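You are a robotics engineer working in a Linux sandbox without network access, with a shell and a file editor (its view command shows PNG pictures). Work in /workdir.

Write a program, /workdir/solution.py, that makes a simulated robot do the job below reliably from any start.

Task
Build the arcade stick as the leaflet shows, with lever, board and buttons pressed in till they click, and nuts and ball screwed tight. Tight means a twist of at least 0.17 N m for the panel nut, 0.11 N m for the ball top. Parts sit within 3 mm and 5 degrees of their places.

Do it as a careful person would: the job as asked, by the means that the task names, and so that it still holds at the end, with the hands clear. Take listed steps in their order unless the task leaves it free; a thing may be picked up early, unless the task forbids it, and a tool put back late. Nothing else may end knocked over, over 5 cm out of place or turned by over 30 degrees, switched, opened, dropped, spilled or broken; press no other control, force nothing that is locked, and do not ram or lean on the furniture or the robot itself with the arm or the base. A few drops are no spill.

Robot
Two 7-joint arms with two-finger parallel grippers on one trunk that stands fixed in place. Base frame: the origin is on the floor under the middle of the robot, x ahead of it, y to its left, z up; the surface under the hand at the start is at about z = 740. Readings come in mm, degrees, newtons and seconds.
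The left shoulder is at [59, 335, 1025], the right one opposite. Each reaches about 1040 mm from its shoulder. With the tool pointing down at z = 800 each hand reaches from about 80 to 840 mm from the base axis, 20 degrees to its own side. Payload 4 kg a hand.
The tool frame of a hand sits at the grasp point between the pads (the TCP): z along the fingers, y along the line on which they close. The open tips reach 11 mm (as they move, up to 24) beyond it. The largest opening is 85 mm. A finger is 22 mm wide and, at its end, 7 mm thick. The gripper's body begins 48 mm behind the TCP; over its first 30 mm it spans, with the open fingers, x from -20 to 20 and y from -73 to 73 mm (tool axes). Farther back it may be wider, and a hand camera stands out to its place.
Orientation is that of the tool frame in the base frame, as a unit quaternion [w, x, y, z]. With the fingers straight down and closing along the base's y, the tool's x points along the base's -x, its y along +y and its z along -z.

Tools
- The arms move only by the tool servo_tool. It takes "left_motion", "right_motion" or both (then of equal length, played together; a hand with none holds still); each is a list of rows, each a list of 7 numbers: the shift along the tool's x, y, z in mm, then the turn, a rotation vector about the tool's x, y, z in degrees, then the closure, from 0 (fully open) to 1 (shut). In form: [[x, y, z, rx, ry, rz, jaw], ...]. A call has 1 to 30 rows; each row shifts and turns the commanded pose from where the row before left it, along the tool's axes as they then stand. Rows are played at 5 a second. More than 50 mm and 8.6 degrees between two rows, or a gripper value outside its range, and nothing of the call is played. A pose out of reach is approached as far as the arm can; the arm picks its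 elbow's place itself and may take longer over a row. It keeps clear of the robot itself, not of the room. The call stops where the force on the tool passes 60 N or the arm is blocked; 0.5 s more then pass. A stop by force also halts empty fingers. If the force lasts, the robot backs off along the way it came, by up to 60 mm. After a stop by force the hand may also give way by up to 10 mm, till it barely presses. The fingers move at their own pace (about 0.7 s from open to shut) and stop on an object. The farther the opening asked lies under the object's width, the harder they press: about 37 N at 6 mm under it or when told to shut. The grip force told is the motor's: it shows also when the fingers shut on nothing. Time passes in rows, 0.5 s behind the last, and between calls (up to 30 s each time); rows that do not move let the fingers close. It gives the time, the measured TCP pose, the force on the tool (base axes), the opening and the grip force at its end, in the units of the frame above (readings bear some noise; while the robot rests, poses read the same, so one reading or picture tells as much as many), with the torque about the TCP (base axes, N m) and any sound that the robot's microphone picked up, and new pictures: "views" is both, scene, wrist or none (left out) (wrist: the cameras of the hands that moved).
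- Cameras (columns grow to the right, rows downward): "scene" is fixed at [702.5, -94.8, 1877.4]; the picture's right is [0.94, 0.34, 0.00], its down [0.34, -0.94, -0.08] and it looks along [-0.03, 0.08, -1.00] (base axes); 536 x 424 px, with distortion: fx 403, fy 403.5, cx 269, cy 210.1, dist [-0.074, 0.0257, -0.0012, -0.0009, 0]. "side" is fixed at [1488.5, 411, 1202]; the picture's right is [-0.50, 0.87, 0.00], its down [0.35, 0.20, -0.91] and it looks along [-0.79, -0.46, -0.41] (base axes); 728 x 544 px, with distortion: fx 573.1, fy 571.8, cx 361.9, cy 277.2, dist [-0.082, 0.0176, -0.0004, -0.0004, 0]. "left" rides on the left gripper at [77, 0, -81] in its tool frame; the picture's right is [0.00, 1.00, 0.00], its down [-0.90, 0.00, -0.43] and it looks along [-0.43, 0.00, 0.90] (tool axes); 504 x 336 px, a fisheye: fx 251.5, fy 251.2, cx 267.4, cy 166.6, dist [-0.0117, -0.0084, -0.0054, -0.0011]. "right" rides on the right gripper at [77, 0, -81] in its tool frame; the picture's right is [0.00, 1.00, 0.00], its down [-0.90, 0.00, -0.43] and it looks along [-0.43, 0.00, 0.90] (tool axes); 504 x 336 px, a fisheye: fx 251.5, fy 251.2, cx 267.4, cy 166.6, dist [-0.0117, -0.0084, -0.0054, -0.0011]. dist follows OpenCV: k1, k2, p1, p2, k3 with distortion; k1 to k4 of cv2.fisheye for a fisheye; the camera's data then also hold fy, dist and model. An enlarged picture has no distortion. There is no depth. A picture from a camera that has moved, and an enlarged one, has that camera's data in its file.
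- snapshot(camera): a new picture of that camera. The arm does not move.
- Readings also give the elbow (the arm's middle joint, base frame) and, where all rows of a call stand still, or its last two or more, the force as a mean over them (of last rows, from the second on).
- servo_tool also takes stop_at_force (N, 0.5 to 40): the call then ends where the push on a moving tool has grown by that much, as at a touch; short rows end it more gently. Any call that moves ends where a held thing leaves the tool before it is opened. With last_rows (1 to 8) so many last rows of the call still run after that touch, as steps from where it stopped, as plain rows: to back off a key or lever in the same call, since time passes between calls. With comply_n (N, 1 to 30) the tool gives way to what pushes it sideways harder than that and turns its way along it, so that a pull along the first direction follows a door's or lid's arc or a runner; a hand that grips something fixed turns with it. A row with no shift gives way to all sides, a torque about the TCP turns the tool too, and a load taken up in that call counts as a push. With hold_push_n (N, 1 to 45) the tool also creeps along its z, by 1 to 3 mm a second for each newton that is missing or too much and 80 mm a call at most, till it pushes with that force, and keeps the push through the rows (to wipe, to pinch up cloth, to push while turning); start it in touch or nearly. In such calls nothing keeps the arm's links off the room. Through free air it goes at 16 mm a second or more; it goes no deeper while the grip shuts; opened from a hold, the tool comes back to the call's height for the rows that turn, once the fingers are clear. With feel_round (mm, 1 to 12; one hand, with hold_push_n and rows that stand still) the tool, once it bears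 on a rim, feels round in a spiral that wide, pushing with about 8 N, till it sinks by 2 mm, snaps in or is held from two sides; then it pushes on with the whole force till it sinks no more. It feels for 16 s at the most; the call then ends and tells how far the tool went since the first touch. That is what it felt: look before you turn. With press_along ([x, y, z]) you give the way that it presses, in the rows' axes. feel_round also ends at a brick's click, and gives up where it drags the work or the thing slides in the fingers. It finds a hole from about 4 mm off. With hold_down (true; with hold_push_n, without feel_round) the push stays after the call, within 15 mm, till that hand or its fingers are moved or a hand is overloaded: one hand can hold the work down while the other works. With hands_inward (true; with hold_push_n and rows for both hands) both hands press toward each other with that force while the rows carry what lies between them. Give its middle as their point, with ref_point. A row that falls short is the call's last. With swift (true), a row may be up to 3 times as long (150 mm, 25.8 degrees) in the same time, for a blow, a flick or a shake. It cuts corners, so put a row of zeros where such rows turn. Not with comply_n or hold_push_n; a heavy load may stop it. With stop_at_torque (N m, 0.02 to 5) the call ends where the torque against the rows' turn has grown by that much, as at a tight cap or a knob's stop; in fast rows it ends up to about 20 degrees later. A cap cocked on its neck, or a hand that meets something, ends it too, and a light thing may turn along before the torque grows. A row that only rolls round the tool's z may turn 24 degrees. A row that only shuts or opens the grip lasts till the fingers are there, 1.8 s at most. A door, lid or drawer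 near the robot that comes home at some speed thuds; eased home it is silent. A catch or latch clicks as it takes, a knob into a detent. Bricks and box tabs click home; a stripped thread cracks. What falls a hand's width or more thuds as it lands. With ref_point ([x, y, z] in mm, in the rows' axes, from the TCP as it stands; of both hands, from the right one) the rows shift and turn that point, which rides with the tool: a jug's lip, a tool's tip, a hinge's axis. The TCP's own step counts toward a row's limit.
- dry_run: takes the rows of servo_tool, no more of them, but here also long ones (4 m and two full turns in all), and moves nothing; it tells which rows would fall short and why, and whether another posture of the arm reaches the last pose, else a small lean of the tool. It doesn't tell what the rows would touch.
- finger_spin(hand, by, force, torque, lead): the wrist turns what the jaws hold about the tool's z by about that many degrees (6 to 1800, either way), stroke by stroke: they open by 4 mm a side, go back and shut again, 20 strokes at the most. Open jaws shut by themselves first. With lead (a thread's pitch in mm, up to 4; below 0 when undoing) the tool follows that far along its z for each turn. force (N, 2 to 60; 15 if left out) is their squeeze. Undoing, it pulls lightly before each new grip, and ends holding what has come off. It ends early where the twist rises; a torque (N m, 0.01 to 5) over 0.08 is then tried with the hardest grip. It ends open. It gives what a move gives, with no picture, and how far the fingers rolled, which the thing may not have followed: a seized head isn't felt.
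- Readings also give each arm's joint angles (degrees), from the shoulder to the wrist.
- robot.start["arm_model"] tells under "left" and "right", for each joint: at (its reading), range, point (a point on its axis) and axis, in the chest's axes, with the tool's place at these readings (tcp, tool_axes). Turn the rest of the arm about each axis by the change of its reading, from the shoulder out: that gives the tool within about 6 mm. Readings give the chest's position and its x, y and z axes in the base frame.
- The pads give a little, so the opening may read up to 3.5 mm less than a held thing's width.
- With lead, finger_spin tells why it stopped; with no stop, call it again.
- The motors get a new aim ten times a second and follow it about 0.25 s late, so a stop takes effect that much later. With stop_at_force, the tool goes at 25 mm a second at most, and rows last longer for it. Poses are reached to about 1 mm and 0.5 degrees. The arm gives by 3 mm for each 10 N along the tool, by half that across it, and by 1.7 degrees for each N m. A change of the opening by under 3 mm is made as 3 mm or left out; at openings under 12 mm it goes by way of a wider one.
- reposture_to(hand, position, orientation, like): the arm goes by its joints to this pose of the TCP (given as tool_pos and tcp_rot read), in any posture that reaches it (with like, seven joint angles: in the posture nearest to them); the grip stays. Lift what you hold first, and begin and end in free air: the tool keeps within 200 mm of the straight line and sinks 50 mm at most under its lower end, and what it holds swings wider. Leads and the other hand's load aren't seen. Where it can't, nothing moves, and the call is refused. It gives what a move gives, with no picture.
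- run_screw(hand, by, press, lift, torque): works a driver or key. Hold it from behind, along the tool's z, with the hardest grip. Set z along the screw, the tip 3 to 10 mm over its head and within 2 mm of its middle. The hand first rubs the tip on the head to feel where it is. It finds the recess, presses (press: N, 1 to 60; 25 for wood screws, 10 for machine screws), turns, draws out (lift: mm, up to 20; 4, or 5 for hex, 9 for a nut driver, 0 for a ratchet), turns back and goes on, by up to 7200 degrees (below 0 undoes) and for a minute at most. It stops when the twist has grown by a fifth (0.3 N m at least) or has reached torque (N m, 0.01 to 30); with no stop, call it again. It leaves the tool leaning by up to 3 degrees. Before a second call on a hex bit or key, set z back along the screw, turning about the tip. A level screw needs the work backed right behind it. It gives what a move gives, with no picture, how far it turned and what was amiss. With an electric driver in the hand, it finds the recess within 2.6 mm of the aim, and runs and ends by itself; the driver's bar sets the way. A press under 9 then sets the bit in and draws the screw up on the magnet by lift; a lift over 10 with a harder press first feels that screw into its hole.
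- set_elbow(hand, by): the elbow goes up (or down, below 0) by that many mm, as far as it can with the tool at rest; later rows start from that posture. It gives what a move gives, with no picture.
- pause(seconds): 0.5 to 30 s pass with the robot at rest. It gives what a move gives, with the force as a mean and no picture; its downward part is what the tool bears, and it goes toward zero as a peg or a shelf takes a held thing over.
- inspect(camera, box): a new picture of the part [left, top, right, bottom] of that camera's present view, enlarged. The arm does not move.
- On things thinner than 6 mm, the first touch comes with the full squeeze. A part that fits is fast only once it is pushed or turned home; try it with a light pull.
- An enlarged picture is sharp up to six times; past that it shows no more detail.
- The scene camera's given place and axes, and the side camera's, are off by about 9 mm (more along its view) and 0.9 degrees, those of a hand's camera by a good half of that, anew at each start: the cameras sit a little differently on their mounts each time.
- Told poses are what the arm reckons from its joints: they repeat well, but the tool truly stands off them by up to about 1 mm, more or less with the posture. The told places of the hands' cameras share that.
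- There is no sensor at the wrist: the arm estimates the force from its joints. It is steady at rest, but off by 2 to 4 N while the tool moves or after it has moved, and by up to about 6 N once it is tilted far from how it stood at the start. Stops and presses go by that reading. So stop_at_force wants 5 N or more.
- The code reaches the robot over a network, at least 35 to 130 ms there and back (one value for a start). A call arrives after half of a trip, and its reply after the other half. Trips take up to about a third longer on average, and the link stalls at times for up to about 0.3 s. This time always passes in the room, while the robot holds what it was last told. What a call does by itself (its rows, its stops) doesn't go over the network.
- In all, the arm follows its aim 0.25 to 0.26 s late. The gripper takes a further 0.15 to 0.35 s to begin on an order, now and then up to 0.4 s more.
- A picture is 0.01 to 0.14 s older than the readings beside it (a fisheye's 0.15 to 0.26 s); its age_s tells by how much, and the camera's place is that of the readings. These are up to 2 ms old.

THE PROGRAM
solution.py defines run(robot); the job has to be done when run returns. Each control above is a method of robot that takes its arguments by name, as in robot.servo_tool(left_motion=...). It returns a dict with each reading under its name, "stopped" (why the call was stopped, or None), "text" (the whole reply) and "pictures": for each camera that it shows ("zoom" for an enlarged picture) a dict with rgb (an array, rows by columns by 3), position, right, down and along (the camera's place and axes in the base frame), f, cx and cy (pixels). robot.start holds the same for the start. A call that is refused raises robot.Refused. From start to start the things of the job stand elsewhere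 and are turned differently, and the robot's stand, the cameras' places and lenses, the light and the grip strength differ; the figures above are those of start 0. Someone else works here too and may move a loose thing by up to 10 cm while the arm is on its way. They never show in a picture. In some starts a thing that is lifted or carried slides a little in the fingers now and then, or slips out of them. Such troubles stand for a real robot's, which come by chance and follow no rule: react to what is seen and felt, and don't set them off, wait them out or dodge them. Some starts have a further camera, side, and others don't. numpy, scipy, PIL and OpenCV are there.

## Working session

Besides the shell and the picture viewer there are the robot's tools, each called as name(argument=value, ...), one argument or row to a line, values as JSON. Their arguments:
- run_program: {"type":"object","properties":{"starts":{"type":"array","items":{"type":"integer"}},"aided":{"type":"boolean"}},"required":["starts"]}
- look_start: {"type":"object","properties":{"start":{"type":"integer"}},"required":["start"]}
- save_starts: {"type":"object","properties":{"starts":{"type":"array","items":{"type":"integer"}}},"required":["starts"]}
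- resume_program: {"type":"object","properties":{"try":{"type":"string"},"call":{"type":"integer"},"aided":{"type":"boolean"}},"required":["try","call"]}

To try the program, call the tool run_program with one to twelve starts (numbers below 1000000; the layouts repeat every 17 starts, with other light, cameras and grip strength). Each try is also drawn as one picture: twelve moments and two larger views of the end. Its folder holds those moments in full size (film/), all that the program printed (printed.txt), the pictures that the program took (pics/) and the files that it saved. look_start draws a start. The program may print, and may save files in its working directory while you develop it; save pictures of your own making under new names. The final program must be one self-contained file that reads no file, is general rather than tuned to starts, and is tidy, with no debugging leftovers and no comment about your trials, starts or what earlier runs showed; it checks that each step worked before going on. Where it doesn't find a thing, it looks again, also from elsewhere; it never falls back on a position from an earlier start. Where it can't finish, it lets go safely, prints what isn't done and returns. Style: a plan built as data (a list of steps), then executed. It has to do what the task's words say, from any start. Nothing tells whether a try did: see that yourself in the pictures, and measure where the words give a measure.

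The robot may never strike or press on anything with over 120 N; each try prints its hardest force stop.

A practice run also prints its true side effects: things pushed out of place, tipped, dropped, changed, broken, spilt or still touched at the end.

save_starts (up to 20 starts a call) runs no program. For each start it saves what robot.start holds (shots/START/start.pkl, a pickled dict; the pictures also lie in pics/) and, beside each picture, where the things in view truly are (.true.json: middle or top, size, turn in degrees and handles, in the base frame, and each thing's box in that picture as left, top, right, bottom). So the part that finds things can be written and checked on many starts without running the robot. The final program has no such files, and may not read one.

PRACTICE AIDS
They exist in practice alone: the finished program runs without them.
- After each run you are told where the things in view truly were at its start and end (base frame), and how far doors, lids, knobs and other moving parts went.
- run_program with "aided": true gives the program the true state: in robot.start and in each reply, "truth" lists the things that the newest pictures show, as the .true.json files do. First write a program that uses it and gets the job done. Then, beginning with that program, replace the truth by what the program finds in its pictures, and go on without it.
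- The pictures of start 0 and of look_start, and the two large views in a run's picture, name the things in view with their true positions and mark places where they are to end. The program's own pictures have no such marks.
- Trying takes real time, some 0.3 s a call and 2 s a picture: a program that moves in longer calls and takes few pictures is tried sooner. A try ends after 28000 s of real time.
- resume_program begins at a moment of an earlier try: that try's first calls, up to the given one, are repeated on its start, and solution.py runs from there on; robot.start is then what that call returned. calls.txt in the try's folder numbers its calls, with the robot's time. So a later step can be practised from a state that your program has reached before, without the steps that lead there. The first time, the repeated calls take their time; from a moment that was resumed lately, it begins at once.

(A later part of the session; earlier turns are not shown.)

```bash
cd /workdir; cat src/f_hand.py; cat tmp/mk.py tmp/inject.py tmp/cfg.txt; cat build.py
```

```text
# ---------------------------------------------------------------- the hands

SPAN = (262.0, 726.0)
STAND = 125.0
PUSH = 50.0


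class Trouble(Exception):
    """A step didn't go as it should; it may after a fresh look."""


class Defeat(Exception):
    """Something went wrong that the hands can't mend."""


def tip(opening):
    """How far the fingertips reach beyond the TCP."""
    return math.sqrt(57 ** 2 - (opening / 2 - 5.5) ** 2) - 32.8


def hand_spheres(opening):
    """The gripper and its camera as spheres (x, y, z, r) in the tool frame."""
    h, t = opening / 2, tip(opening)
    half = [(x, h + 1, t - 1, 1) for x in (-10, 10)] + [(x, h + 6, t - 1, 1) for x in (-10, 10)]
    half += [(x, h + 3.5, t - z, 3.5) for x in (-7.5, 0, 7.5) for z in (3.5, 11, 19, 27, 34)]
    half += [(x, h + 9, t - z, 4) for x in (-4, 4) for z in (10, 19, 28)]
    half += [(x, h + y, t - 48, 11) for x in (-7, 7) for y in (7, 17)]
    half += [(x, 44 + opening / 5.3, -70, 13) for x in (-6, 6)]
    half += [(0, 22, -68, 20), (-41, 10, -84, 16), (52, 25, -131, 23)]
    rest = [(0, 0, -68, 20), (80, 0, -87, 25), (50, 0, -100, 22), (0, 0, -100, 41), (0, 0, -130, 43)]
    rest += [(0, 0, z, 48) for z in (-165, -205, -245, -280)]
    return np.array(half + [(x, -y, z, r) for x, y, z, r in half] + rest, float)


def gripper(opening):
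    """What the fingers hide from the hand's camera."""
    h, t = opening / 2, tip(opening)
    side = [((-11, h, t - 38), (11, h + 7.5, t)), ((-8, h, t - 38), (8, h + 13, t - 8)),
            ((-19.5, h - 2, t - 62), (19.5, h + 30, t - 38))]
    other = [((a[0], -b[1], a[2]), (b[0], -a[1], b[2])) for a, b in side]
    return Solid(boxes=side + other + [((-20, -60, -100), (20, 60, -48))])


def placed(poses, spheres):
    return np.einsum("...ij,nj->...ni", poses[..., :3, :3], spheres[:, :3]) + poses[..., None, :3, 3]


class Way:
    """Tool poses that follow each other, the first in free air; note says what they are for."""

    def __init__(self, poses, cost=0.0, note=None, hand=None, posture=None):
        self.poses, self.cost, self.note, self.hand, self.posture = poses, cost, note, hand, posture


def cheapest(ways):
    return min((way for way in ways if way), key=lambda way: way.cost, default=None)


class Hand:
    def __init__(self, robot, name, readings):
        self.robot, self.name, self.readings = robot, name, readings
        chest = frame(np.array(readings["chest axes"], float).T, readings["chest position"])
        self.arm = Kinematics(readings["arm_model"][name], chest)
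        x, y, _ = self.arm.shoulder
        self.trunk = [(Solid([(-20, 0, 35, TABLE, 1900), (x, -y, 80, TABLE, 1500)]), np.eye(4))]
        self.opening = min(85.0, self.width)
        self.load = self.hold = self.grip = self.source = None
        self.lens = readings["pictures"][name]
        self.mount = inverse(self.pose) @ Shot(self.lens).told
        self.fix = np.eye(4)
        self.aim, self.parked, self.sounds, self.catches = self.pose, False, [], 0

    # readings

    def read(self, key):
        return self.readings[f"{self.name}_{key}"]

    @property
    def pose(self):
        w, x, y, z = self.read("tcp_rot")
        return frame(Rotation.from_quat([x, y, z, w]).as_matrix(), self.read("tool_pos"))

    @property
    def joints(self):
        return np.array(self.read("joint angles"), float)

    @property
    def force(self):
        return np.array(self.read("ft_force"), float)

    @property
    def width(self):
        return float(self.read("width"))

    @property
    def clicked(self):
        """Whether the last catch that was heard went home and not loose."""
        return bool(self.sounds) and not self.popped

    @property
    def popped(self):
        return self.sounds[-1:] == ["pop"]

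    # what it can do

    def spheres(self):
        """The hand's spheres with points all over its load."""
        own = hand_spheres(min(85.0, self.width))
        if self.load is None:
            return own
        cloud = self.load.solid.cloud
        axes = [np.linspace(a, b, 2 + int((b - a) / 25)) for a, b in zip(cloud.min(0), cloud.max(0))]
        points = np.vstack([cloud[::1 + len(cloud) // 50], list(itertools.product(*axes))])
        points = points[self.load.solid.distance(points) < 1]
        return np.vstack([own, np.c_[apply(self.hold, points), np.zeros(len(points))]])

    def arm_room(self, points, bodies):
        s = np.linspace(0.1, 1, 10)[:, None]
        shoulder, elbow, wrist = (points[:, None, joint] for joint in (1, 3, 5))
        links = np.concatenate([shoulder + s * (elbow - shoulder), elbow + s * (wrist - elbow)], 1)
        radii = np.r_[[54] * 9, 64, [50] * 9, 58]
        return np.minimum(clearance(bodies + self.trunk, links, radii), (links[..., 2] - radii).min(1) - TABLE)

    def feasible(self, ways, bodies, opening, roll=0):
        """Yields the ways that the arm can follow clear of the bodies, about the cheapest first."""
        ways = [w for w in ways if all(SPAN[0] < s < SPAN[1] for s in self.arm.span(np.array(w.poses)))]
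        if not ways:
            return
        spheres, goals = hand_spheres(opening), np.array([w.poses for w in ways])
        spheres = np.vstack([spheres @ flat(0, 0, 0, a) for a in np.linspace(-roll, roll, 1 + 2 * math.ceil(roll / 30))])
        centres, radii = placed(goals, spheres), spheres[:, 3]
        free = ((centres[..., 2] - radii).min((1, 2)) > TABLE + 0.5) & ((centres[..., 0] - radii).min((1, 2)) > STAND)
        room = np.full(len(ways), -1.0)
        room[free] = clearance(bodies, centres[free], radii).min(1)
        stretch = np.maximum(self.arm.span(goals).max(1) - 670, 0)
        cost = np.array([w.cost for w in ways]) + 12 / (1 + np.maximum(room, 0)) + stretch / 20
        order = [i for i in np.argsort(cost, kind="stable") if room[i] > 0]
        for first in range(0, len(order), 16):
            batch = np.array(order[first:first + 16])
            index, Q = self.arm.postures(goals[batch, -1])
            index, extra = batch[index], np.zeros(len(Q))
            for k in reversed(range(goals.shape[1])):
                if not len(Q):
                    break
                Q, good = self.arm.solve(goals[index, k], Q)
                points, slack = self.arm.chain(Q)[1], self.arm.slack(Q)
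                room = self.arm_room(points, bodies)
                extra = np.maximum(extra, 20 / (3 + np.maximum(room, 0)) + 20 / np.maximum(slack, 1))
                good &= (room > 0) & (slack > 5) & (np.abs(Q[:, 6]) < max(45, 170 - roll))
                index, Q, extra = index[good], Q[good], extra[good]
            total = cost[index] + extra + np.abs(Q[:, 2]) / 60 + np.abs(Q - self.joints).max(1) / 90
            ranked = np.argsort(total)
            for i in ranked[np.sort(np.unique(index[ranked], return_index=True)[1])]:
                yield Way(ways[index[i]].poses, total[i], ways[index[i]].note, self, Q[i])

    def route(self, goal, bodies):
        """Postures that lead to the goal clear of the bodies: lifting the arm at the shoulder, or else by a detour."""
        spheres = self.spheres()

        def room(Q):
            T, points, _ = self.arm.chain(Q)
            centres, radii = placed(T, spheres), spheres[:, 3]
            return np.min([clearance(bodies + self.trunk, centres, radii), (centres[..., 2] - radii).min(1) - TABLE,
                           self.arm_room(points, bodies) + 10], 0)

        def clear(a, b, need):
            return self.arm.slack(b) > 3 and room(np.linspace(a, b, 2 + int(np.abs(b - a).max() / 2.5))).min() >= need

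        ends, lifts = room([self.joints, goal]).min() - 1.5, (0, 5, 10, 18, 30, 45, 60)
        pairs = sorted(itertools.product(lifts, lifts), key=lambda pair: sum(pair) + 4 * np.count_nonzero(pair))
        plain = [-np.outer(pair, np.eye(7)[1]) for pair in pairs]
        detours = np.random.default_rng(0).uniform(-1, 1, (300, 2, 7)) * (25, 25, 15, 25, 15, 25, 0) - 15 * np.eye(7)[1]
        detours = sorted(detours, key=np.linalg.norm)
        for need, (up, down) in itertools.product((min(15, ends), min(5, ends - 1)), plain + detours):
            stops = [self.joints, self.joints + up, goal + down, goal]
            if all(clear(stops[i], stops[i + 1], need) for i in (2, 0, 1)):
                return stops
        raise Trouble(f"the {self.name} arm finds no free way")

    # moving

    def call(self, control, **arguments):
        reply = getattr(self.robot, control)(**arguments)
        self.readings.update({key: value for key, value in reply.items() if key != "pictures"})
        for sound in re.findall("snap|click|pop", reply.get("heard") or ""):
            self.sounds.append(sound)
            self.catches += -1 if sound == "pop" else 1
        slid = self.load and "left the tool" in (reply["stopped"] or "")
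        if slid:
            self.aim = self.pose
            self.play([], 4)
        if self.load and self.width < 2.5:
            thing, self.load, self.aim = self.load, None, self.pose
            thing.pose, thing.last = None, self.pose[:3, 3]
            raise Trouble(f"the {thing.name} has slipped out of the fingers")
        if slid:
            raise Trouble(f"the {self.load.name} has shifted in the fingers")
        return reply

    def swing(self, posture, pose=None, halvings=2):
        """Goes straight by the joints to a posture; in two halves, where the robot finds no way."""
        T = self.arm.chain(posture)[0][0] if pose is None else pose
        x, y, z, w = Rotation.from_matrix(T[:3, :3]).as_quat().tolist()
        try:
            reply = self.call("reposture_to", hand=self.name, position=T[:3, 3].tolist(), orientation=[w, x, y, z],
                              like=posture.tolist())
        except self.robot.Refused:
            if not halvings:
                raise
            self.swing((self.joints + posture) / 2, None, halvings - 1)
            return self.swing(posture, pose, halvings - 1)
        self.aim = self.pose if reply["stopped"] else T
        if reply["stopped"]:
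            raise Trouble(f"the {self.name} arm stopped on its way: {reply['stopped']}")

    def travel(self, posture, pose, bodies):
        """Goes clear of the bodies to a posture, whose tool pose is given."""
        stops, self.parked = self.route(posture, bodies), False
        vias = []
        for a, b in zip(stops, stops[1:]):
            pieces = math.ceil((np.abs(b - a) / ([55] * 6 + [150])).max())
            vias += [a + (b - a) * (i + 1) / pieces for i in range(pieces)]
        for q in vias[:-1]:
            self.swing(q)
        self.swing(posture, pose)

    def play(self, poses, still=0, **options):
        """Goes through the poses, a row each, and stays for some rows more."""
        jaw = float(np.clip(1 - self.opening / 85, 0, 1))
        steps = [inverse(a) @ b for a, b in zip([self.aim] + poses, poses)]
        rows = [[*S[:3, 3].tolist(), *rotvec(S).tolist(), jaw] for S in steps] + [[0.0] * 6 + [jaw]] * still
        for first in range(0, len(rows), 30):
            reply = self.call("servo_tool", **{self.name + "_motion": rows[first:first + 30]}, **options)
            if reply["stopped"]:
                break
        self.aim = self.pose if reply["stopped"] or "hold_push_n" in options else ([self.aim] + poses)[-1]
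        return reply

    def move(self, goal, pace=20.0, still=0, **options):
        """A straight move of pace mm a row."""
        shift, turn = gap(self.aim, goal)
        return self.play(glide(self.aim, goal, max(1, math.ceil(max(shift, 3.5 * turn) / pace))), still, **options)

    def press(self, seated, above):
        """Comes down on a part that stands so far above its seat, and pushes ever harder till it clicks.

        The arm gives sideways under load; the aim is corrected for that, so that the push stays straight.
        """
        self.move(shifted(seated, Z * (above + 6)), 10, 2)
        rest = self.force
        self.move(shifted(seated, -Z * 2), 3, 1, stop_at_force=7)
        trace("touch", self.pose[:3, 3] - seated[:3, 3])
        for _ in range(14):
            felt, drift = self.force - rest, (self.pose - seated)[:3, 3]
            if self.clicked or felt[2] > PUSH - 2:
                break
            aside = np.clip(0.25 * felt - 0.5 * drift, -3, 3) * (1, 1, 0)
            if self.move(shifted(self.aim, aside - Z * np.clip(0.3 * (PUSH - felt[2]), 1.5, 5)), 2.5, 3)["stopped"]:
                break
        trace("pressed", self.force - rest, (self.pose - seated)[:3, 3], self.sounds)
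        if not self.clicked:
            self.play([], 15, hold_push_n=45)
            trace("leaned", self.force - rest, (self.pose - seated)[:3, 3], self.sounds)
            self.play([], 10, hold_push_n=1)
        self.move(shifted(seated, Z * 10), 5)

    def wind_to(self, angle, height):
        """Turns the upright hand, clockwise as seen from above, by its last joint alone; rows would swing the elbow too."""
        posture = np.r_[self.joints[:6], angle * self.arm.roll_sense]
        by = angle - self.joints[6] * self.arm.roll_sense
        self.swing(posture, tool_pose((*self.aim[:2, 3], height), bearing(self.aim[:3, 0]) - by))

    def settle(self, point, along):
        """Bobs the hand, whose joints stick a little, till it stands level with the point along a direction."""
        for _ in range(10):
            short = (point - self.pose[:3, 3]) @ along
            trace("settle", short)
            if abs(short) < 0.16:
                return
            goal = shifted(self.aim, 0.5 * short * along)
            self.play([shifted(goal, Z * 2), goal], 1)

    def tap_for_hole(self, sunk, rise):
        """Dips the load, from so far up, at one spot after another till it goes down to the sunk pose's height."""
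        spots = [r * heading(a) for r in np.arange(0, 3, 0.25) for a in range(0, 360, 10)]
        lag = np.zeros(3)
        for _ in range(40):
            low = shifted(sunk, spots[0] - lag)
            self.play([shifted(low, Z * rise * k) for k in (1, 1, 0.7, 0.35, 0)], 2)
            off = (self.pose - sunk)[:3, 3]
            trace("tap", spots[0], off, self.force)
            if off[2] < 1.3:
                return True
            lag = 0.5 * (lag + (self.pose - low)[:3, 3] * (1, 1, 0))
            spots = [spot for spot in spots if np.linalg.norm((spot - off)[:2]) > 0.55] or spots
            self.play([shifted(low, Z * rise)])
        return False

    def spin(self, by, torque, **options):
        """Screws on what is between the fingers. Gives the turns made, and the twist that it took in the end, if any."""
        reply = self.call("finger_spin", hand=self.name, by=by, lead=PITCH, torque=torque, **options)
        self.aim, self.opening, why = self.pose, self.width, reply["stopped"] or ""
        slipped = re.search(r"at about ([0-9.]+) N m", why)
        trace("spun", reply["fingers rolled"], why, self.sounds)
        return reply["fingers rolled"] / 360, float(slipped[1]) if slipped else torque if "torque asked" in why else 0.0

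    def roll(self, by, bodies):
        """Turns the last joint alone."""
        self.travel(self.joints + by * np.eye(7)[6], self.aim @ flat(0, 0, 0, by * self.arm.roll_sense), bodies)

    def open_to(self, opening):
        self.opening = float(np.clip(opening, 0, 85))
        return self.play([], 1)

    def release(self, opening):
        """Leaves the load where it is."""
        thing, self.load = self.load, None
        thing.pose, thing.last = self.pose @ self.hold, self.pose[:3, 3]
        self.open_to(opening)

    def look(self, P=None, half=60.0):
        """A picture from the hand's camera: the whole view, or what lies within half mm of P, enlarged."""
        self.play([], 1)
        if P is None:
            shot = Shot(self.call("snapshot", camera=self.name)["pictures"][self.name], self.fix)
        else:
            whole = Shot(self.lens)
            whole.pose = self.pose @ self.mount @ self.fix
            r = np.clip(half * whole.scale(P), 30, whole.size.min() / 2 - 1)
            uv = np.clip(whole.project(P), r, whole.size - r - 1)
            picture = self.call("inspect", camera=self.name, box=np.r_[uv - r, uv + r].round().astype(int).tolist())
            shot = Shot(picture["pictures"]["zoom"], self.fix)
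            shot = Shot(reduced(picture["pictures"]["zoom"], min(1.0, 3.0 / shot.scale(P))), self.fix)
        shot.blockers = [(gripper(self.width), self.pose)] + (self.load.bodies(self.pose @ self.hold) if self.load else [])
        return shot
import sys,subprocess
subprocess.run('python3 /workdir/build.py dev',shell=True)
open('/workdir/solution.py','a').write(open('/workdir/tmp/inject.py').read().replace('__CFG__',open('/workdir/tmp/cfg.txt').read()))

# ---- dev only: drop things on purpose to test the recovery
def _start(): return int(re.findall(r'start(\d+)',os.getcwd())[-1])
CFG=__CFG__
def _drop(b,hand,shift,rows):
    t=hand.load;trace('DROP',t.name,hand.pose[:3,3],apply(inverse(b.case.pose),hand.pose[:3,3]))
    if rows:
        P=glide(hand.aim,shifted(hand.aim,shift),rows);st=[inverse(a)@c for a,c in zip([hand.aim]+P,P)]
        R=[[*S[:3,3].tolist(),0,0,0,1.0 if i<rows-5 else max(0,1-(hand.grip.width+8)/85)] for i,S in enumerate(st)]
        hand.call('servo_tool',**{hand.name+'_motion':R});hand.aim=P[-1]
    else: hand.open_to(hand.grip.width+8)
    hand.open_to(0)
_take=Carrier.take
def take(b,way,thing):
    r=_take(b,way,thing)
    q=DROPS.get(thing.name)
    if r and q and q[0][0] in('lift','move'):
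        m=q.pop(0);h=way.hand
        _drop(b,h,unit((b.case.middle-h.pose[:3,3])*(1,1,0))*m[1] if m[0]=='move' else 0,6*(m[0]=='move'))
    return r
Carrier.take=take
_ls=Bench.locate_seat
def locate_seat(b,hand,point):
    q=hand.load and DROPS.get(hand.load.name)
    if q and q[0][0]=='case':
        m=q.pop(0);P=apply(b.case.pose,(*m[1],0))
        hand.move(frame(hand.aim[:3,:3],(*P[:2],hand.aim[2,3])));_drop(b,hand,0,0)
    return _ls(b,hand,point)
Bench.locate_seat=locate_seat
DROPS={}
_run0=_run
def _run(robot):
    if _start() not in CFG: return _run0(robot)
    steps,drops=CFG[_start()];DROPS.update(drops);b=Builder(robot)
    globals()['TRIES']=7
    for i in steps:
        try: b.attempt(PLAN[i]);check(b,f's{i+1}');print('done',PLAN[i].what)
        except Defeat as e:
            print('DEFEAT',PLAN[i].what,e);trace('DEFEAT',e);b.withdraw()
            if i<5: break
    b.withdraw()
{126:([0,1,2,3],{'lever':[('case',(-55,25)),('case',(-58,18)),('case',(-50,20))]}),
121:([0,1,2,3],{'lever':[('case',(-60,0)),('case',(-30,35))]})}
"""build.py dev|final -> solution.py"""
import sys,glob,re
src=''.join(open(f).read() for f in sorted(glob.glob('/workdir/src/[a-x]_*.py')))
if sys.argv[1]=='final':
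    out=''.join(l for l in src.splitlines(True) if not re.match(r'\s*(trace|check)\(',l))
    assert 'trace(' not in out and 'report_moves' not in out
else:
    lib,dev=open('/workdir/devlib.py').read(),open('/workdir/dev1.py').read()
    def grab(s,a,b): i=s.index(a);return s[i:s.index(b,i) if b else None]
    out=src+'\n\nimport os,pickle,sys,time,traceback\nnp.set_printoptions(suppress=True,precision=2,linewidth=200)\n'
    out+=grab(lib,'def draw(','def sharp(')+grab(dev,'class Spy:','KINDS=')+grab(dev,'class _P(','def load(')
    out+=grab(dev,'SPY=[None]','def resume(')+grab(dev,'def check(','def named(')+grab(dev,'def report_moves(',None)
    out+='''
_run=run
def run(robot):
    spy=Spy(robot)
    try: _run(spy)
    except Exception:
        spy.note('## CRASH',traceback.format_exc());print(traceback.format_exc())
'''
open('/workdir/'+(sys.argv[2] if len(sys.argv)>2 else 'solution.py'),'w').write(out)
print(len(out.splitlines()),'lines')
```

```bash
cd /workdir && cat dev1.py devlib.py dry.py; cat lg; grep -n "def tints" -A22 src/c_shot.py; ls tmp/*.py | tr '\n' ' '
```

```text
exec(open('/workdir/devlib.py').read().replace("from mont import mont",""))
class Spy:
    """logs each call"""
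    def __init__(s,robot,echo=False):
        s.r=robot;s.start=robot.start;s.Refused=robot.Refused;s.f=open('log.txt','w');s.n=0;s.p=0;s.truth=robot.start.get('truth');s.cpu=time.process_time()
    def note(s,*a): print(*a,file=s.f,flush=True)
    def __getattr__(s,name):
        def f(**k):
            s.n+=1;cpu=time.process_time()-s.cpu
            h=k.get('hand') or ('left' if 'left_motion' in k else 'right' if 'right_motion' in k else None)
            a={q:(f'{len(v)}r{np.sum(v,0)[:6].round(1).tolist()}j{v[-1][6]:.2f}'.replace(' ','') if q.endswith('_motion') else np.round(v,1).tolist() if isinstance(v,(list,float)) else v) for q,v in k.items() if q not in('hand','orientation','like')};like=np.round(k.get('like',[])).tolist()
            a=' '.join(f'{q.replace("_motion","")}={v}' for q,v in a.items())
            try: r=getattr(s.r,name)(**k)
            except s.Refused as e: s.note(s.n,name,h,a,'REFUSED',e,like);s.n-=1;raise
            s.cpu=time.process_time();s.p+=len(r.get('pictures') or {})
            if r.get('truth'): s.truth=r['truth']
            o=f"{s.n} t{r.get('t')} {name} {a}"+(f' cpu{cpu:.1f}' if cpu>.5 else '')
            if h:
                extra=[l for l in r['text'].split('\n') if not l.startswith(('t:','left_','right_','chest','left joints','right joints','truth'))]
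                o+=f" -> {h[0]} {r[h+'_tool_pos']} F{r[h+'_ft_force']} M{r[h+'_torque']} w{r[h+'_width']} g{r[h+'_grip_force']}".replace(', ',',')
                if 'like' in k: o+=f" q{np.round(r[h+'_joint angles']).astype(int).tolist()} dq{np.abs(np.array(r[h+'_joint angles'])-k['like']).max():.1f}".replace(', ',',')
                o+=f" {('STOP '+r['stopped']) if r['stopped'] else ''} {extra or ''}"
                ks=[q for q in r if q not in('stopped','text','t','pictures','truth') and not q.startswith(('left_','right_','chest','left j','right j'))]
                if ks: o+=f" keys{ {q:r[q] for q in ks} }"
            else: o+=f' pic{s.p}'
            s.note(o);return r
        return f
KINDS={'arcade stick case':CASE,'top panel':PANEL,'shaft sleeve':SLEEVE,'dust cover':COVER,'lever unit':LEVER,'encoder board':BOARD,'arcade button':BUTTON,'small button':SMALL}
def truth_things(s):
    th={}
    for f in glob.glob(f'/workdir/shots/{s%17}/pics/*.true.json'):
        for t in json.load(open(f))['things']: th[t['name'],tuple(t['centre'])]=t
    out=[]
    for t in th.values():
        k=KINDS[t['name']];x,y,_=t['centre']
        if t['tilt']>45: T=flat(x,y,740,t['yaw']+LYING_YAW.get(t['name'],0))@k.rests['lying']
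        else: T=flat(x,y,740,t['yaw'])@k.rests['upright']
        out.append(Thing(t['name'],k,None,T))
    e=pickle.load(open('/workdir/tmp/easels.pkl','rb'))[s%17]
    out.append(Thing('easel',LEAFLET,None,flat(e[0],e[1],740,e[2])@LEAFLET.rests['upright']))
    return out
LYING_YAW={'lever unit':180}
def start_no(): return int(re.findall(r'start(\d+)',os.getcwd())[-1])
import re,copyreg
class _P(pickle.Pickler):
    def persistent_id(s,o):
        if isinstance(o,Spy): return 'robot'
        if isinstance(o,(Kind,Solid)):
            for k,v in globals().items():
                if v is o: return k
                if isinstance(v,Kind) and v.solid is o: return k+'.solid'
        if isinstance(o,type) and globals().get(o.__name__) is o and o.__module__ not in sys.modules.keys()-{'__main__','builtins',globals().get('__name__')}: return o.__name__
def save(o,f):
    with open(f,'wb') as h: _P(h).dump(o)
def load(f,robot=None):
    class U(pickle.Unpickler):
        def persistent_load(s,k): return robot if k=='robot' else eval(k,globals())
    return U(open(f,'rb')).load()
def report(b,s):
    tt=truth_things(s);o=''
    for t in b.things:
        c=[u for u in tt if u.kind is t.kind]
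        if t.pose is None: o+=f' [{t.name} MISSING]'
        elif c:
            u=min(c,key=lambda u:np.linalg.norm(u.middle-t.middle));o+=f' {t.name[:3]}{np.linalg.norm(u.middle-t.middle):.0f}'
            if t.kind.period or t.rest=='lying': o+=f'/{wrap(gap(u.pose,t.pose)[1]):.0f}'
    return o
SPY=[None];NPIC=[0]
_init=Spy.__init__
def _i(s,r,**k): _init(s,r,**k);SPY[0]=s
Spy.__init__=_i
def trace(*a,shot=None,items=()):
    msg=' '.join(f'{x:.2f}' if isinstance(x,float) else str(x).replace('  ',' ') for x in a)
    if shot is not None and SPY[0]:
        NPIC[0]+=1;n=f'v{NPIC[0]:03d}';msg+=' '+n
        save((shot,items),n+'.pkl') if KEEP else None
        cv2.imwrite(n+'.jpg',draw(shot,items,504/shot.size[0] if not shot.fisheye else 1.5,gain=1.4))
    (SPY[0].note if SPY[0] else print)('##',msg)
KEEP=True
def _gs(s):
    d=dict(s.__dict__);d['rgb']=s.rgb.astype(np.uint8);d['fields']={};del d['smooth'],d['tone'];return d
def _ss(s,d):
    s.__dict__.update(d);s.rgb=np.float32(s.rgb);s.smooth=cv2.GaussianBlur(s.rgb,(0,0),.7);s.tone=cv2.transform(np.log(s.smooth+30),TONES)
Shot.__getstate__=_gs;Shot.__setstate__=_ss
def resume(robot,f,cls):
    robot=Spy(robot);b=load(f,robot);b.__class__=cls;robot.n=getattr(b,'calls',0)
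    b.hands[0].readings.update({k:v for k,v in robot.start.items() if k!='pictures'})
    for h in b.hands:
        if not hasattr(h,'aim'): h.aim=h.pose
    return b
def check(b,name):
    b.calls=b.robot.n;trace('checkpoint',name,b.calls)
    try: save(b,name+'.pkl')
    except Exception as e: trace('no checkpoint',e)
def named(b,n): return [t for t in b.things if t.name==n and t.seat is None][0]
def why(h,ways,bodies,opening):
    for w in ways:
        G=np.array(w.poses);sp=hand_spheres(opening);c=placed(G,sp);r=sp[:,3]
        low=(c[...,2]-r).min()-740;room=clearance(bodies,c,r).min()
        if h.arm.span(G).max()>760: continue
        i,Q=h.arm.postures(G[-1:])
        ar=h.arm_room(h.arm.chain(Q)[1],bodies) if len(Q) else None
        print(h.name,'z',G[-1][:3,2],'span',h.arm.span(G).round(),f'low {low:.1f}',(c[-1,:,2]-r).argmin(),f'room {room:.1f}',ar,h.arm.slack(Q) if len(Q) else '')
def fake_bench(s,cls):
    class R: start=pickle.load(open(f'/workdir/shots/{s%17}/start.pkl','rb'))
    b=cls(R);tt=truth_things(s)
    for t in b.things:
        c=[u for u in tt if u.kind is t.kind]
        if c: t.pose=c[0].pose;tt.remove(c[0])
    rng=np.random.default_rng(s);sh=Shot(R.start['pictures']['scene'])
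    for t in b.things:
        while t.pose is None:
            p=np.array([rng.uniform(250,600),rng.uniform(-200,250),740])
            if clearance(b.bodies(),(p+Z*10)[None,None],20.)[0]>=38: t.pose=flat(*p,0)@t.kind.rests['upright']
    b.measure_table(sh)
    return b
def plot(b,label='',extra=(),k=.42):
    im=np.full((int(1000*k),int(1130*k),3),255,np.uint8)
    def px(P): P=np.atleast_2d(P);return np.c_[(P[:,0]-20)*k,(480-P[:,1])*k].round().astype(np.int32)
    for h in b.hands: cv2.circle(im,tuple(px(h.arm.shoulder)[0].tolist()),int(700*k),(200,200,200),1);cv2.circle(im,tuple(px(h.arm.shoulder)[0].tolist()),4,(0,0,0),-1)
    col={'red':(0,0,255),'yellow':(0,200,220),'green':(0,150,0),'blue':(255,0,0),'white':(200,0,200),'black':(0,0,0),'brass':(0,120,200),'grey':(90,90,90)}
    for t in [t for t in b.things if t.pose is not None]:
        for s,T in t.bodies():
            P=np.vstack([s.lines(2.)[0],s.drawn(2.)[0],s.cloud])
            for p in px(apply(T,P)): cv2.circle(im,tuple(p.tolist()),0,col[t.colour],-1)
        if t.kind is CASE: cv2.circle(im,tuple(px(apply(t.pose,(*LEVER_AT,0)))[0].tolist()),6,(200,0,200),1)
    for P,c in extra:
        for p in px(P): cv2.circle(im,tuple(p.tolist()),1,c,-1)
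    cv2.putText(im,str(label),(3,16),0,.55,(0,0,0),1);return im
def show(r): trace([l for l in r['text'].split('\n') if not l.startswith(('left_','right_','chest','t:','left j','right j'))])
def rebuild(b,fits):
    b.case.solid=merged([(CASE.solid,np.eye(4))]+[(k.solid,T) for k,T in fits])
def upgrade(b):
    for t in b.things:
        if not hasattr(t,'visited'): t.visited=[]
    return b
def tr(b,label):
    o={}
    for c in ('scene','right'):
        r=b.robot.snapshot(camera=c);o.update({t['name'][:5]:t['foot_top_z'] for t in r['truth'] if t['name'] in('lever unit','shaft sleeve') or 'ball' in t['name']})
    h=b.hands[1];trace(label,h.pose[:3,3],h.force,h.sounds,o)
def report_moves(b):
    old=getattr(b,'_old',None);b._old=[(t.name,t.middle,t.rest) for t in b.loose() if t.pose is not None]
    if old is None: return ''
    out=''
    for n,m,r in b._old:
        d=min([np.linalg.norm(m-q) for k,q,_ in old if k==n] or [999])
        if d>12: out+=f' {n}>{d:.0f}@{m.round().astype(int).tolist()}{r[0]}'
    return out
import glob,json,pickle,os,sys,time
for f in sorted(glob.glob('/workdir/src/[a-x]_*.py')): exec(compile(open(f).read(),f,'exec'))
from mont import mont
np.set_printoptions(suppress=True,precision=2,linewidth=200)
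def loadpic(f):
    f=f[:-4] if f.endswith('.png') else f
    d=json.load(open(f+'.json'));d['rgb']=cv2.imread(f+'.png')[...,::-1];return d
def draw(shot,items,k=2,crop=None,gain=1):
    im=np.clip(255*(shot.rgb/255)**(1/gain),0,255).astype(np.uint8)[...,::-1]
    x0=y0=0
    if crop is not None:
        P,half=crop;c=shot.project(np.array(P,float));h=half*shot.scale(np.array(P,float));x0,y0=c-h;k=k/(2*h)
        im=cv2.warpAffine(im,np.array([[k,0,-x0*k],[0,k,-y0*k]]),(int(2*h*k+.5),)*2,flags=cv2.INTER_CUBIC)
    else: im=cv2.warpAffine(im,np.array([[k,0,0],[0,k,0]],float),(int(im.shape[1]*k),int(im.shape[0]*k)),flags=cv2.INTER_CUBIC)
    for solid,T in items:
        _,uv,_,_=outline(shot,solid,T)
        for p in (uv-(x0,y0))*k:
            if abs(p).max()<5000: cv2.circle(im,tuple((p*16).round().astype(int).tolist()),12,(255,0,255),-1,cv2.LINE_AA,4)
    return im
def sharp(shot,solid,T,step=.5):
    _,uv,n,_=outline(shot,solid,T,step)
    ok=shot.shows(uv);uv,n=uv[ok],n[ok]
    a=shot.colours(uv+n*.8,shot.smooth);b=shot.colours(uv-n*.8,shot.smooth)
    g=np.linalg.norm(a-b,axis=1)/(1+.011*(a+b).mean(1))
    return (g/(g+5)).mean()
def fitdims(make,p,views,free,steps=(.8,.4,.2,.1),fixed=(),step=.5,shared=False):
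    p=np.array(p,float)
    for h in steps:
        for rep in range(2):
            S=make(p)
            if shared:
                T=refine([s for s,_ in views],S,views[0][1],free)[0];views=[(s,T) for s,_ in views]
            else: views=[(s,refine([s],S,T,free)[0]) for s,T in views]
            for i in range(len(p)):
                if i in fixed: continue
                c=[]
                for k in (0,-2,-1,1,2):
                    q=p.copy();q[i]+=k*h;S=make(q);c.append((sum(sharp(s,S,T,step) for s,T in views),-abs(k),q[i]))
                p[i]=max(c)[2]
    print('dims',p,[T[:3,3] for _,T in views]);return p,views
"""offline logic test: perception and contact are stubbed, kinematics are real"""
exec(open('/workdir/dev1.py').read())
import traceback
LOG=[]
def trace(*a,**k):
    if a[0] in('stage','case','TROUBLE','WARN'): LOG.append(' '.join(f'{x:.0f}' if isinstance(x,float) else str(np.round(x,1)) if isinstance(x,np.ndarray) else str(x) for x in a))
def check(b,n): pass
class Refused(Exception): pass
def fake_call(h,control,**k):
    R=h.readings;n=h.name;out={'stopped':None};b=h.bench;b.calls+=1
    def put(T,q):
        x,y,z,w=Rotation.from_matrix(T[:3,:3]).as_quat();R[n+'_tcp_rot']=[w,x,y,z];R[n+'_tool_pos']=T[:3,3].copy();R[n+'_joint angles']=q
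    if control=='reposture_to':
        w,x,y,z=k['orientation'];T=frame(Rotation.from_quat([x,y,z,w]).as_matrix(),k['position']);Q,ok=h.arm.solve(T,k['like'])
        if not ok[0] or h.arm.slack(Q[0])<0: trace('WARN','reposture refused',b.now);raise Refused('no')
        put(T,Q[0])
    elif control=='servo_tool':
        T,q=h.pose,h.joints;warn=set()
        for r in k[n+'_motion']:
            if np.linalg.norm(r[:3])>50 or np.linalg.norm(r[3:5])>8.6 or abs(r[5])>(24 if np.linalg.norm(r[3:5])<1e-3 else 8.6): warn.add('row too long')
            if np.abs(r[:6]).max()<1e-9: continue
            T=T@frame(rot(r[3:6]),r[:3]);Q,ok=h.arm.solve(T,q);q=Q[0]
            if not ok[0]: warn.add('reach')
            if h.arm.slack(q)<0: warn.add(f'limit{np.minimum(q-h.arm.low,h.arm.high-q).argmin()+1}')
        if h.arm_room(h.arm.chain(q)[1],b.bodies())[0]<-3: warn.add('arm hits')
        if warn: trace('WARN',b.now,n,warn,traceback.extract_stack()[-4].name)
        put(T,q);R[n+'_width']=max(85*(1-r[6]),b.obstacle if r[6]>.99 else 0)
    elif control=='finger_spin': out.update({'stopped':'the twist rose to the torque asked for','fingers rolled':2160.})
    return out
Hand.call=fake_call
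def fp(h,seated,above): h.move(seated);h.move(shifted(seated,Z*10));h.sounds.append('snap');h.catches+=1
Hand.press=fp
class NoShot: blockers=[]
Hand.look=lambda h,*a:NoShot()
refine=lambda s,so,T,*a,**k:T
agreement=lambda *a:1.
PROP=[]
search=lambda sh,so,poses,*a:[(1.,poses[PROP.pop() if PROP else 0])]
class Dry(Builder):
    obstacle=0;calls=0;now=''
    def locate(s,h,t,*a): return 1.,t.pose
    def seen_above(s,h,t,f):
        s.n=getattr(s,'n',0)+(t.kind is BALL);return 3 if s.n==1 else -2
    def centre_on(s,h,*a): pass
    def locate_seat(s,*a): pass
    def check_load(s,h): return True
    def take_stock(s): pass
    def take(s,way,t): s.obstacle=way.note.width;return super().take(way,t)
    def slide(s,way,t): s.obstacle=4;trace('stage','slide',t.name,way.hand.name);return super().slide(way,t)
def jiggle(b,seed):
    rng=np.random.default_rng(seed)
    for t in b.things[1:]:
        for _ in range(20):
            big=t.solid.radius>70
            T=shifted(turned(t.pose,Z*rng.uniform(-1,1)*(10 if big else 180),t.middle),np.r_[rng.uniform(-1,1,2)*(15 if big else 25),0])
            P=apply(T,t.solid.cloud[::2])
            if clearance(b.bodies(t),P[None],0.)[0]>20: t.pose=T;break
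def one(s):
    LOG.clear();t0=time.process_time();b=fake_bench(s,Dry);b.robot.Refused=Refused
    if s>=17: jiggle(b,s)
    for h in b.hands: h.bench=b
    im=plot(b,s);res='ok'
    for h in b.hands: h.move(shifted(h.aim,Z*max(0,1070-h.pose[2,3])));b.park(h)
    try:
        for st in PLAN[1:]:
            if os.environ.get('MEAN'):
                if st is PLAN[4]: PROP.append(3)
                if st in (PLAN[3],PLAN[5],PLAN[9],PLAN[16],PLAN[17],PLAN[19]) if False else any(st is PLAN[i] for i in (3,5,9,16,17,19)): b.hands[0].catches-=1
            b.now=st.what;b.attempt(st)
            if st is PLAN[1]: im=np.hstack([im,plot(b,'set')])
    except Defeat as e: res=f'FAILED at {b.now}'
    except Exception: res=f'CRASH at {b.now} '+traceback.format_exc()[-700:]
    cv2.imwrite(f'tmp/dry{s}.png',np.hstack([im,plot(b,'end')]))
    open(f'tmp/dry{s}.txt','w').write('\n'.join(LOG)+'\n')
    st=[l.split()[1]+(':'+l.split()[2] if l.split()[1]=='slide' else '') for l in LOG if l.startswith('stage')]
    return f"{s} {res} cpu{time.process_time()-t0:.0f} calls{b.calls} {' '.join(st)}"+''.join('\n    '+l[:150] for l in dict.fromkeys(l for l in LOG if l.startswith(('WARN','TROUBLE'))))
if __name__=='__main__':
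    import multiprocessing as mp,io,contextlib
    TRIES=2
    def q(s):
        with contextlib.redirect_stdout(io.StringIO()): return one(s)
    with mp.get_context('fork').Pool(2) as p:
        for r in p.imap_unordered(q,eval(sys.argv[1])): print(r,flush=True)
#!/bin/bash
# lg RUN FROMPATTERN : compact log
d=$(ls -d /workdir/runs/$1* | tail -1); sed -n "/${2:-.}/,\$p" $d/log.txt | sed -E "s/ keys\{.*//; s/servo_tool /S /; s/reposture_to position=/R /; s/ M\[[^]]*\]//; s/ dq[0-9.]+//; s/stop_at_force/saf/; s/(left|right)=//; s/\.0([],])/\1/g" | grep -v -E "^[0-9]+ tNone|1r\[0,0,0,0,0,0\]j0.00" | cut -c1-${3:-200}
113:def tints(shot):
114-    """Per pixel, how much it looks like each of the kit's colours, as against the table round it."""
115-    if "tints" not in shot.fields:
116-        image = np.clip(shot.smooth, 1, 255)
117-        hue, sat, value = cv2.split(cv2.cvtColor(image / 255, cv2.COLOR_RGB2HSV))
118-        woody = (shot.hidden == 0) & (sat > 0.3) & (value > 0.15) & (hue > 14) & (hue < 40)
119-        wood = np.median(hue[woody]) if woody.sum() > 500 else 28.0
120-        small = cv2.resize(image, None, fx=0.125, fy=0.125, interpolation=cv2.INTER_AREA).astype(np.uint8)
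121-        ground = cv2.resize(cv2.medianBlur(small, 15), tuple(shot.size.tolist())) + 1.0
122-        hue = wrap(hue - wood)
123-        out = {"red": ramp(hue, -10, -15) * ramp(hue, -65, -50) * ramp(sat, 0.25, 0.4),
124-               "yellow": ramp(hue, 7, 12) * ramp(hue, 45, 35) * ramp(sat, 0.15, 0.3),
125-               "green": ramp(np.abs(hue - 100), 60, 45) * ramp(sat, 0.12, 0.25),
126-               "blue": ramp(np.abs(wrap(hue + 170)), 40, 25) * ramp(sat, 0.12, 0.25)}
127-        out = {name: tint * ramp(value, 0.05, 0.1) for name, tint in out.items()}
128-        neutral = np.maximum(ramp(sat, 0.42, 0.28), ramp(value, 0.16, 0.1))
129-        out["white"] = ramp(image[..., 2] / ground[..., 2], 1.08, 1.25) * neutral
130-        out["black"] = ramp(image[..., 0] / ground[..., 0], 0.85, 0.7) * neutral
131-        out["brass"] = np.maximum(out["yellow"], out["white"])
132-        out["grey"] = neutral
133-        shot.fields["tints"] = {name: (tint * (shot.hidden == 0)).astype(np.float32) for name, tint in out.items()}
134-    return shot.fields["tints"]
tmp/bfit.py tmp/bias.py tmp/cal.py tmp/cal2.py tmp/cal3.py tmp/d1.py tmp/d2.py tmp/dims.py tmp/dims2.py tmp/dims3.py tmp/dims4.py tmp/e.py tmp/e1.py tmp/e11.py tmp/e12.py tmp/e13.py tmp/e2.py tmp/e3.py tmp/e4.py tmp/e5.py tmp/e6.py tmp/e7.py tmp/e8.py tmp/ed.py tmp/edges.py tmp/edges2.py tmp/final.py tmp/fixes.py tmp/iktest.py tmp/inject.py tmp/leaf.py tmp/leaf2.py tmp/leaf3.py tmp/meas.py tmp/mk.py tmp/panel.py tmp/pops.py tmp/ptilt.py tmp/reach.py tmp/rebias.py tmp/resurvey.py tmp/rf.py tmp/rf2.py tmp/side.py tmp/solution_045.py tmp/solution_050.py tmp/solution_053.py tmp/solution_054.py tmp/solution_062.py tmp/solution_final_a.py tmp/solution_final_b.py tmp/sv.py tmp/t1.py tmp/t2.py tmp/t3.py tmp/t4.py tmp/t5.py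 tmp/t6.py tmp/t_a.py tmp/t_cal.py tmp/t_dbg.py tmp/t_flip.py tmp/t_survey.py tmp/x0.py tmp/zfree.py 
```

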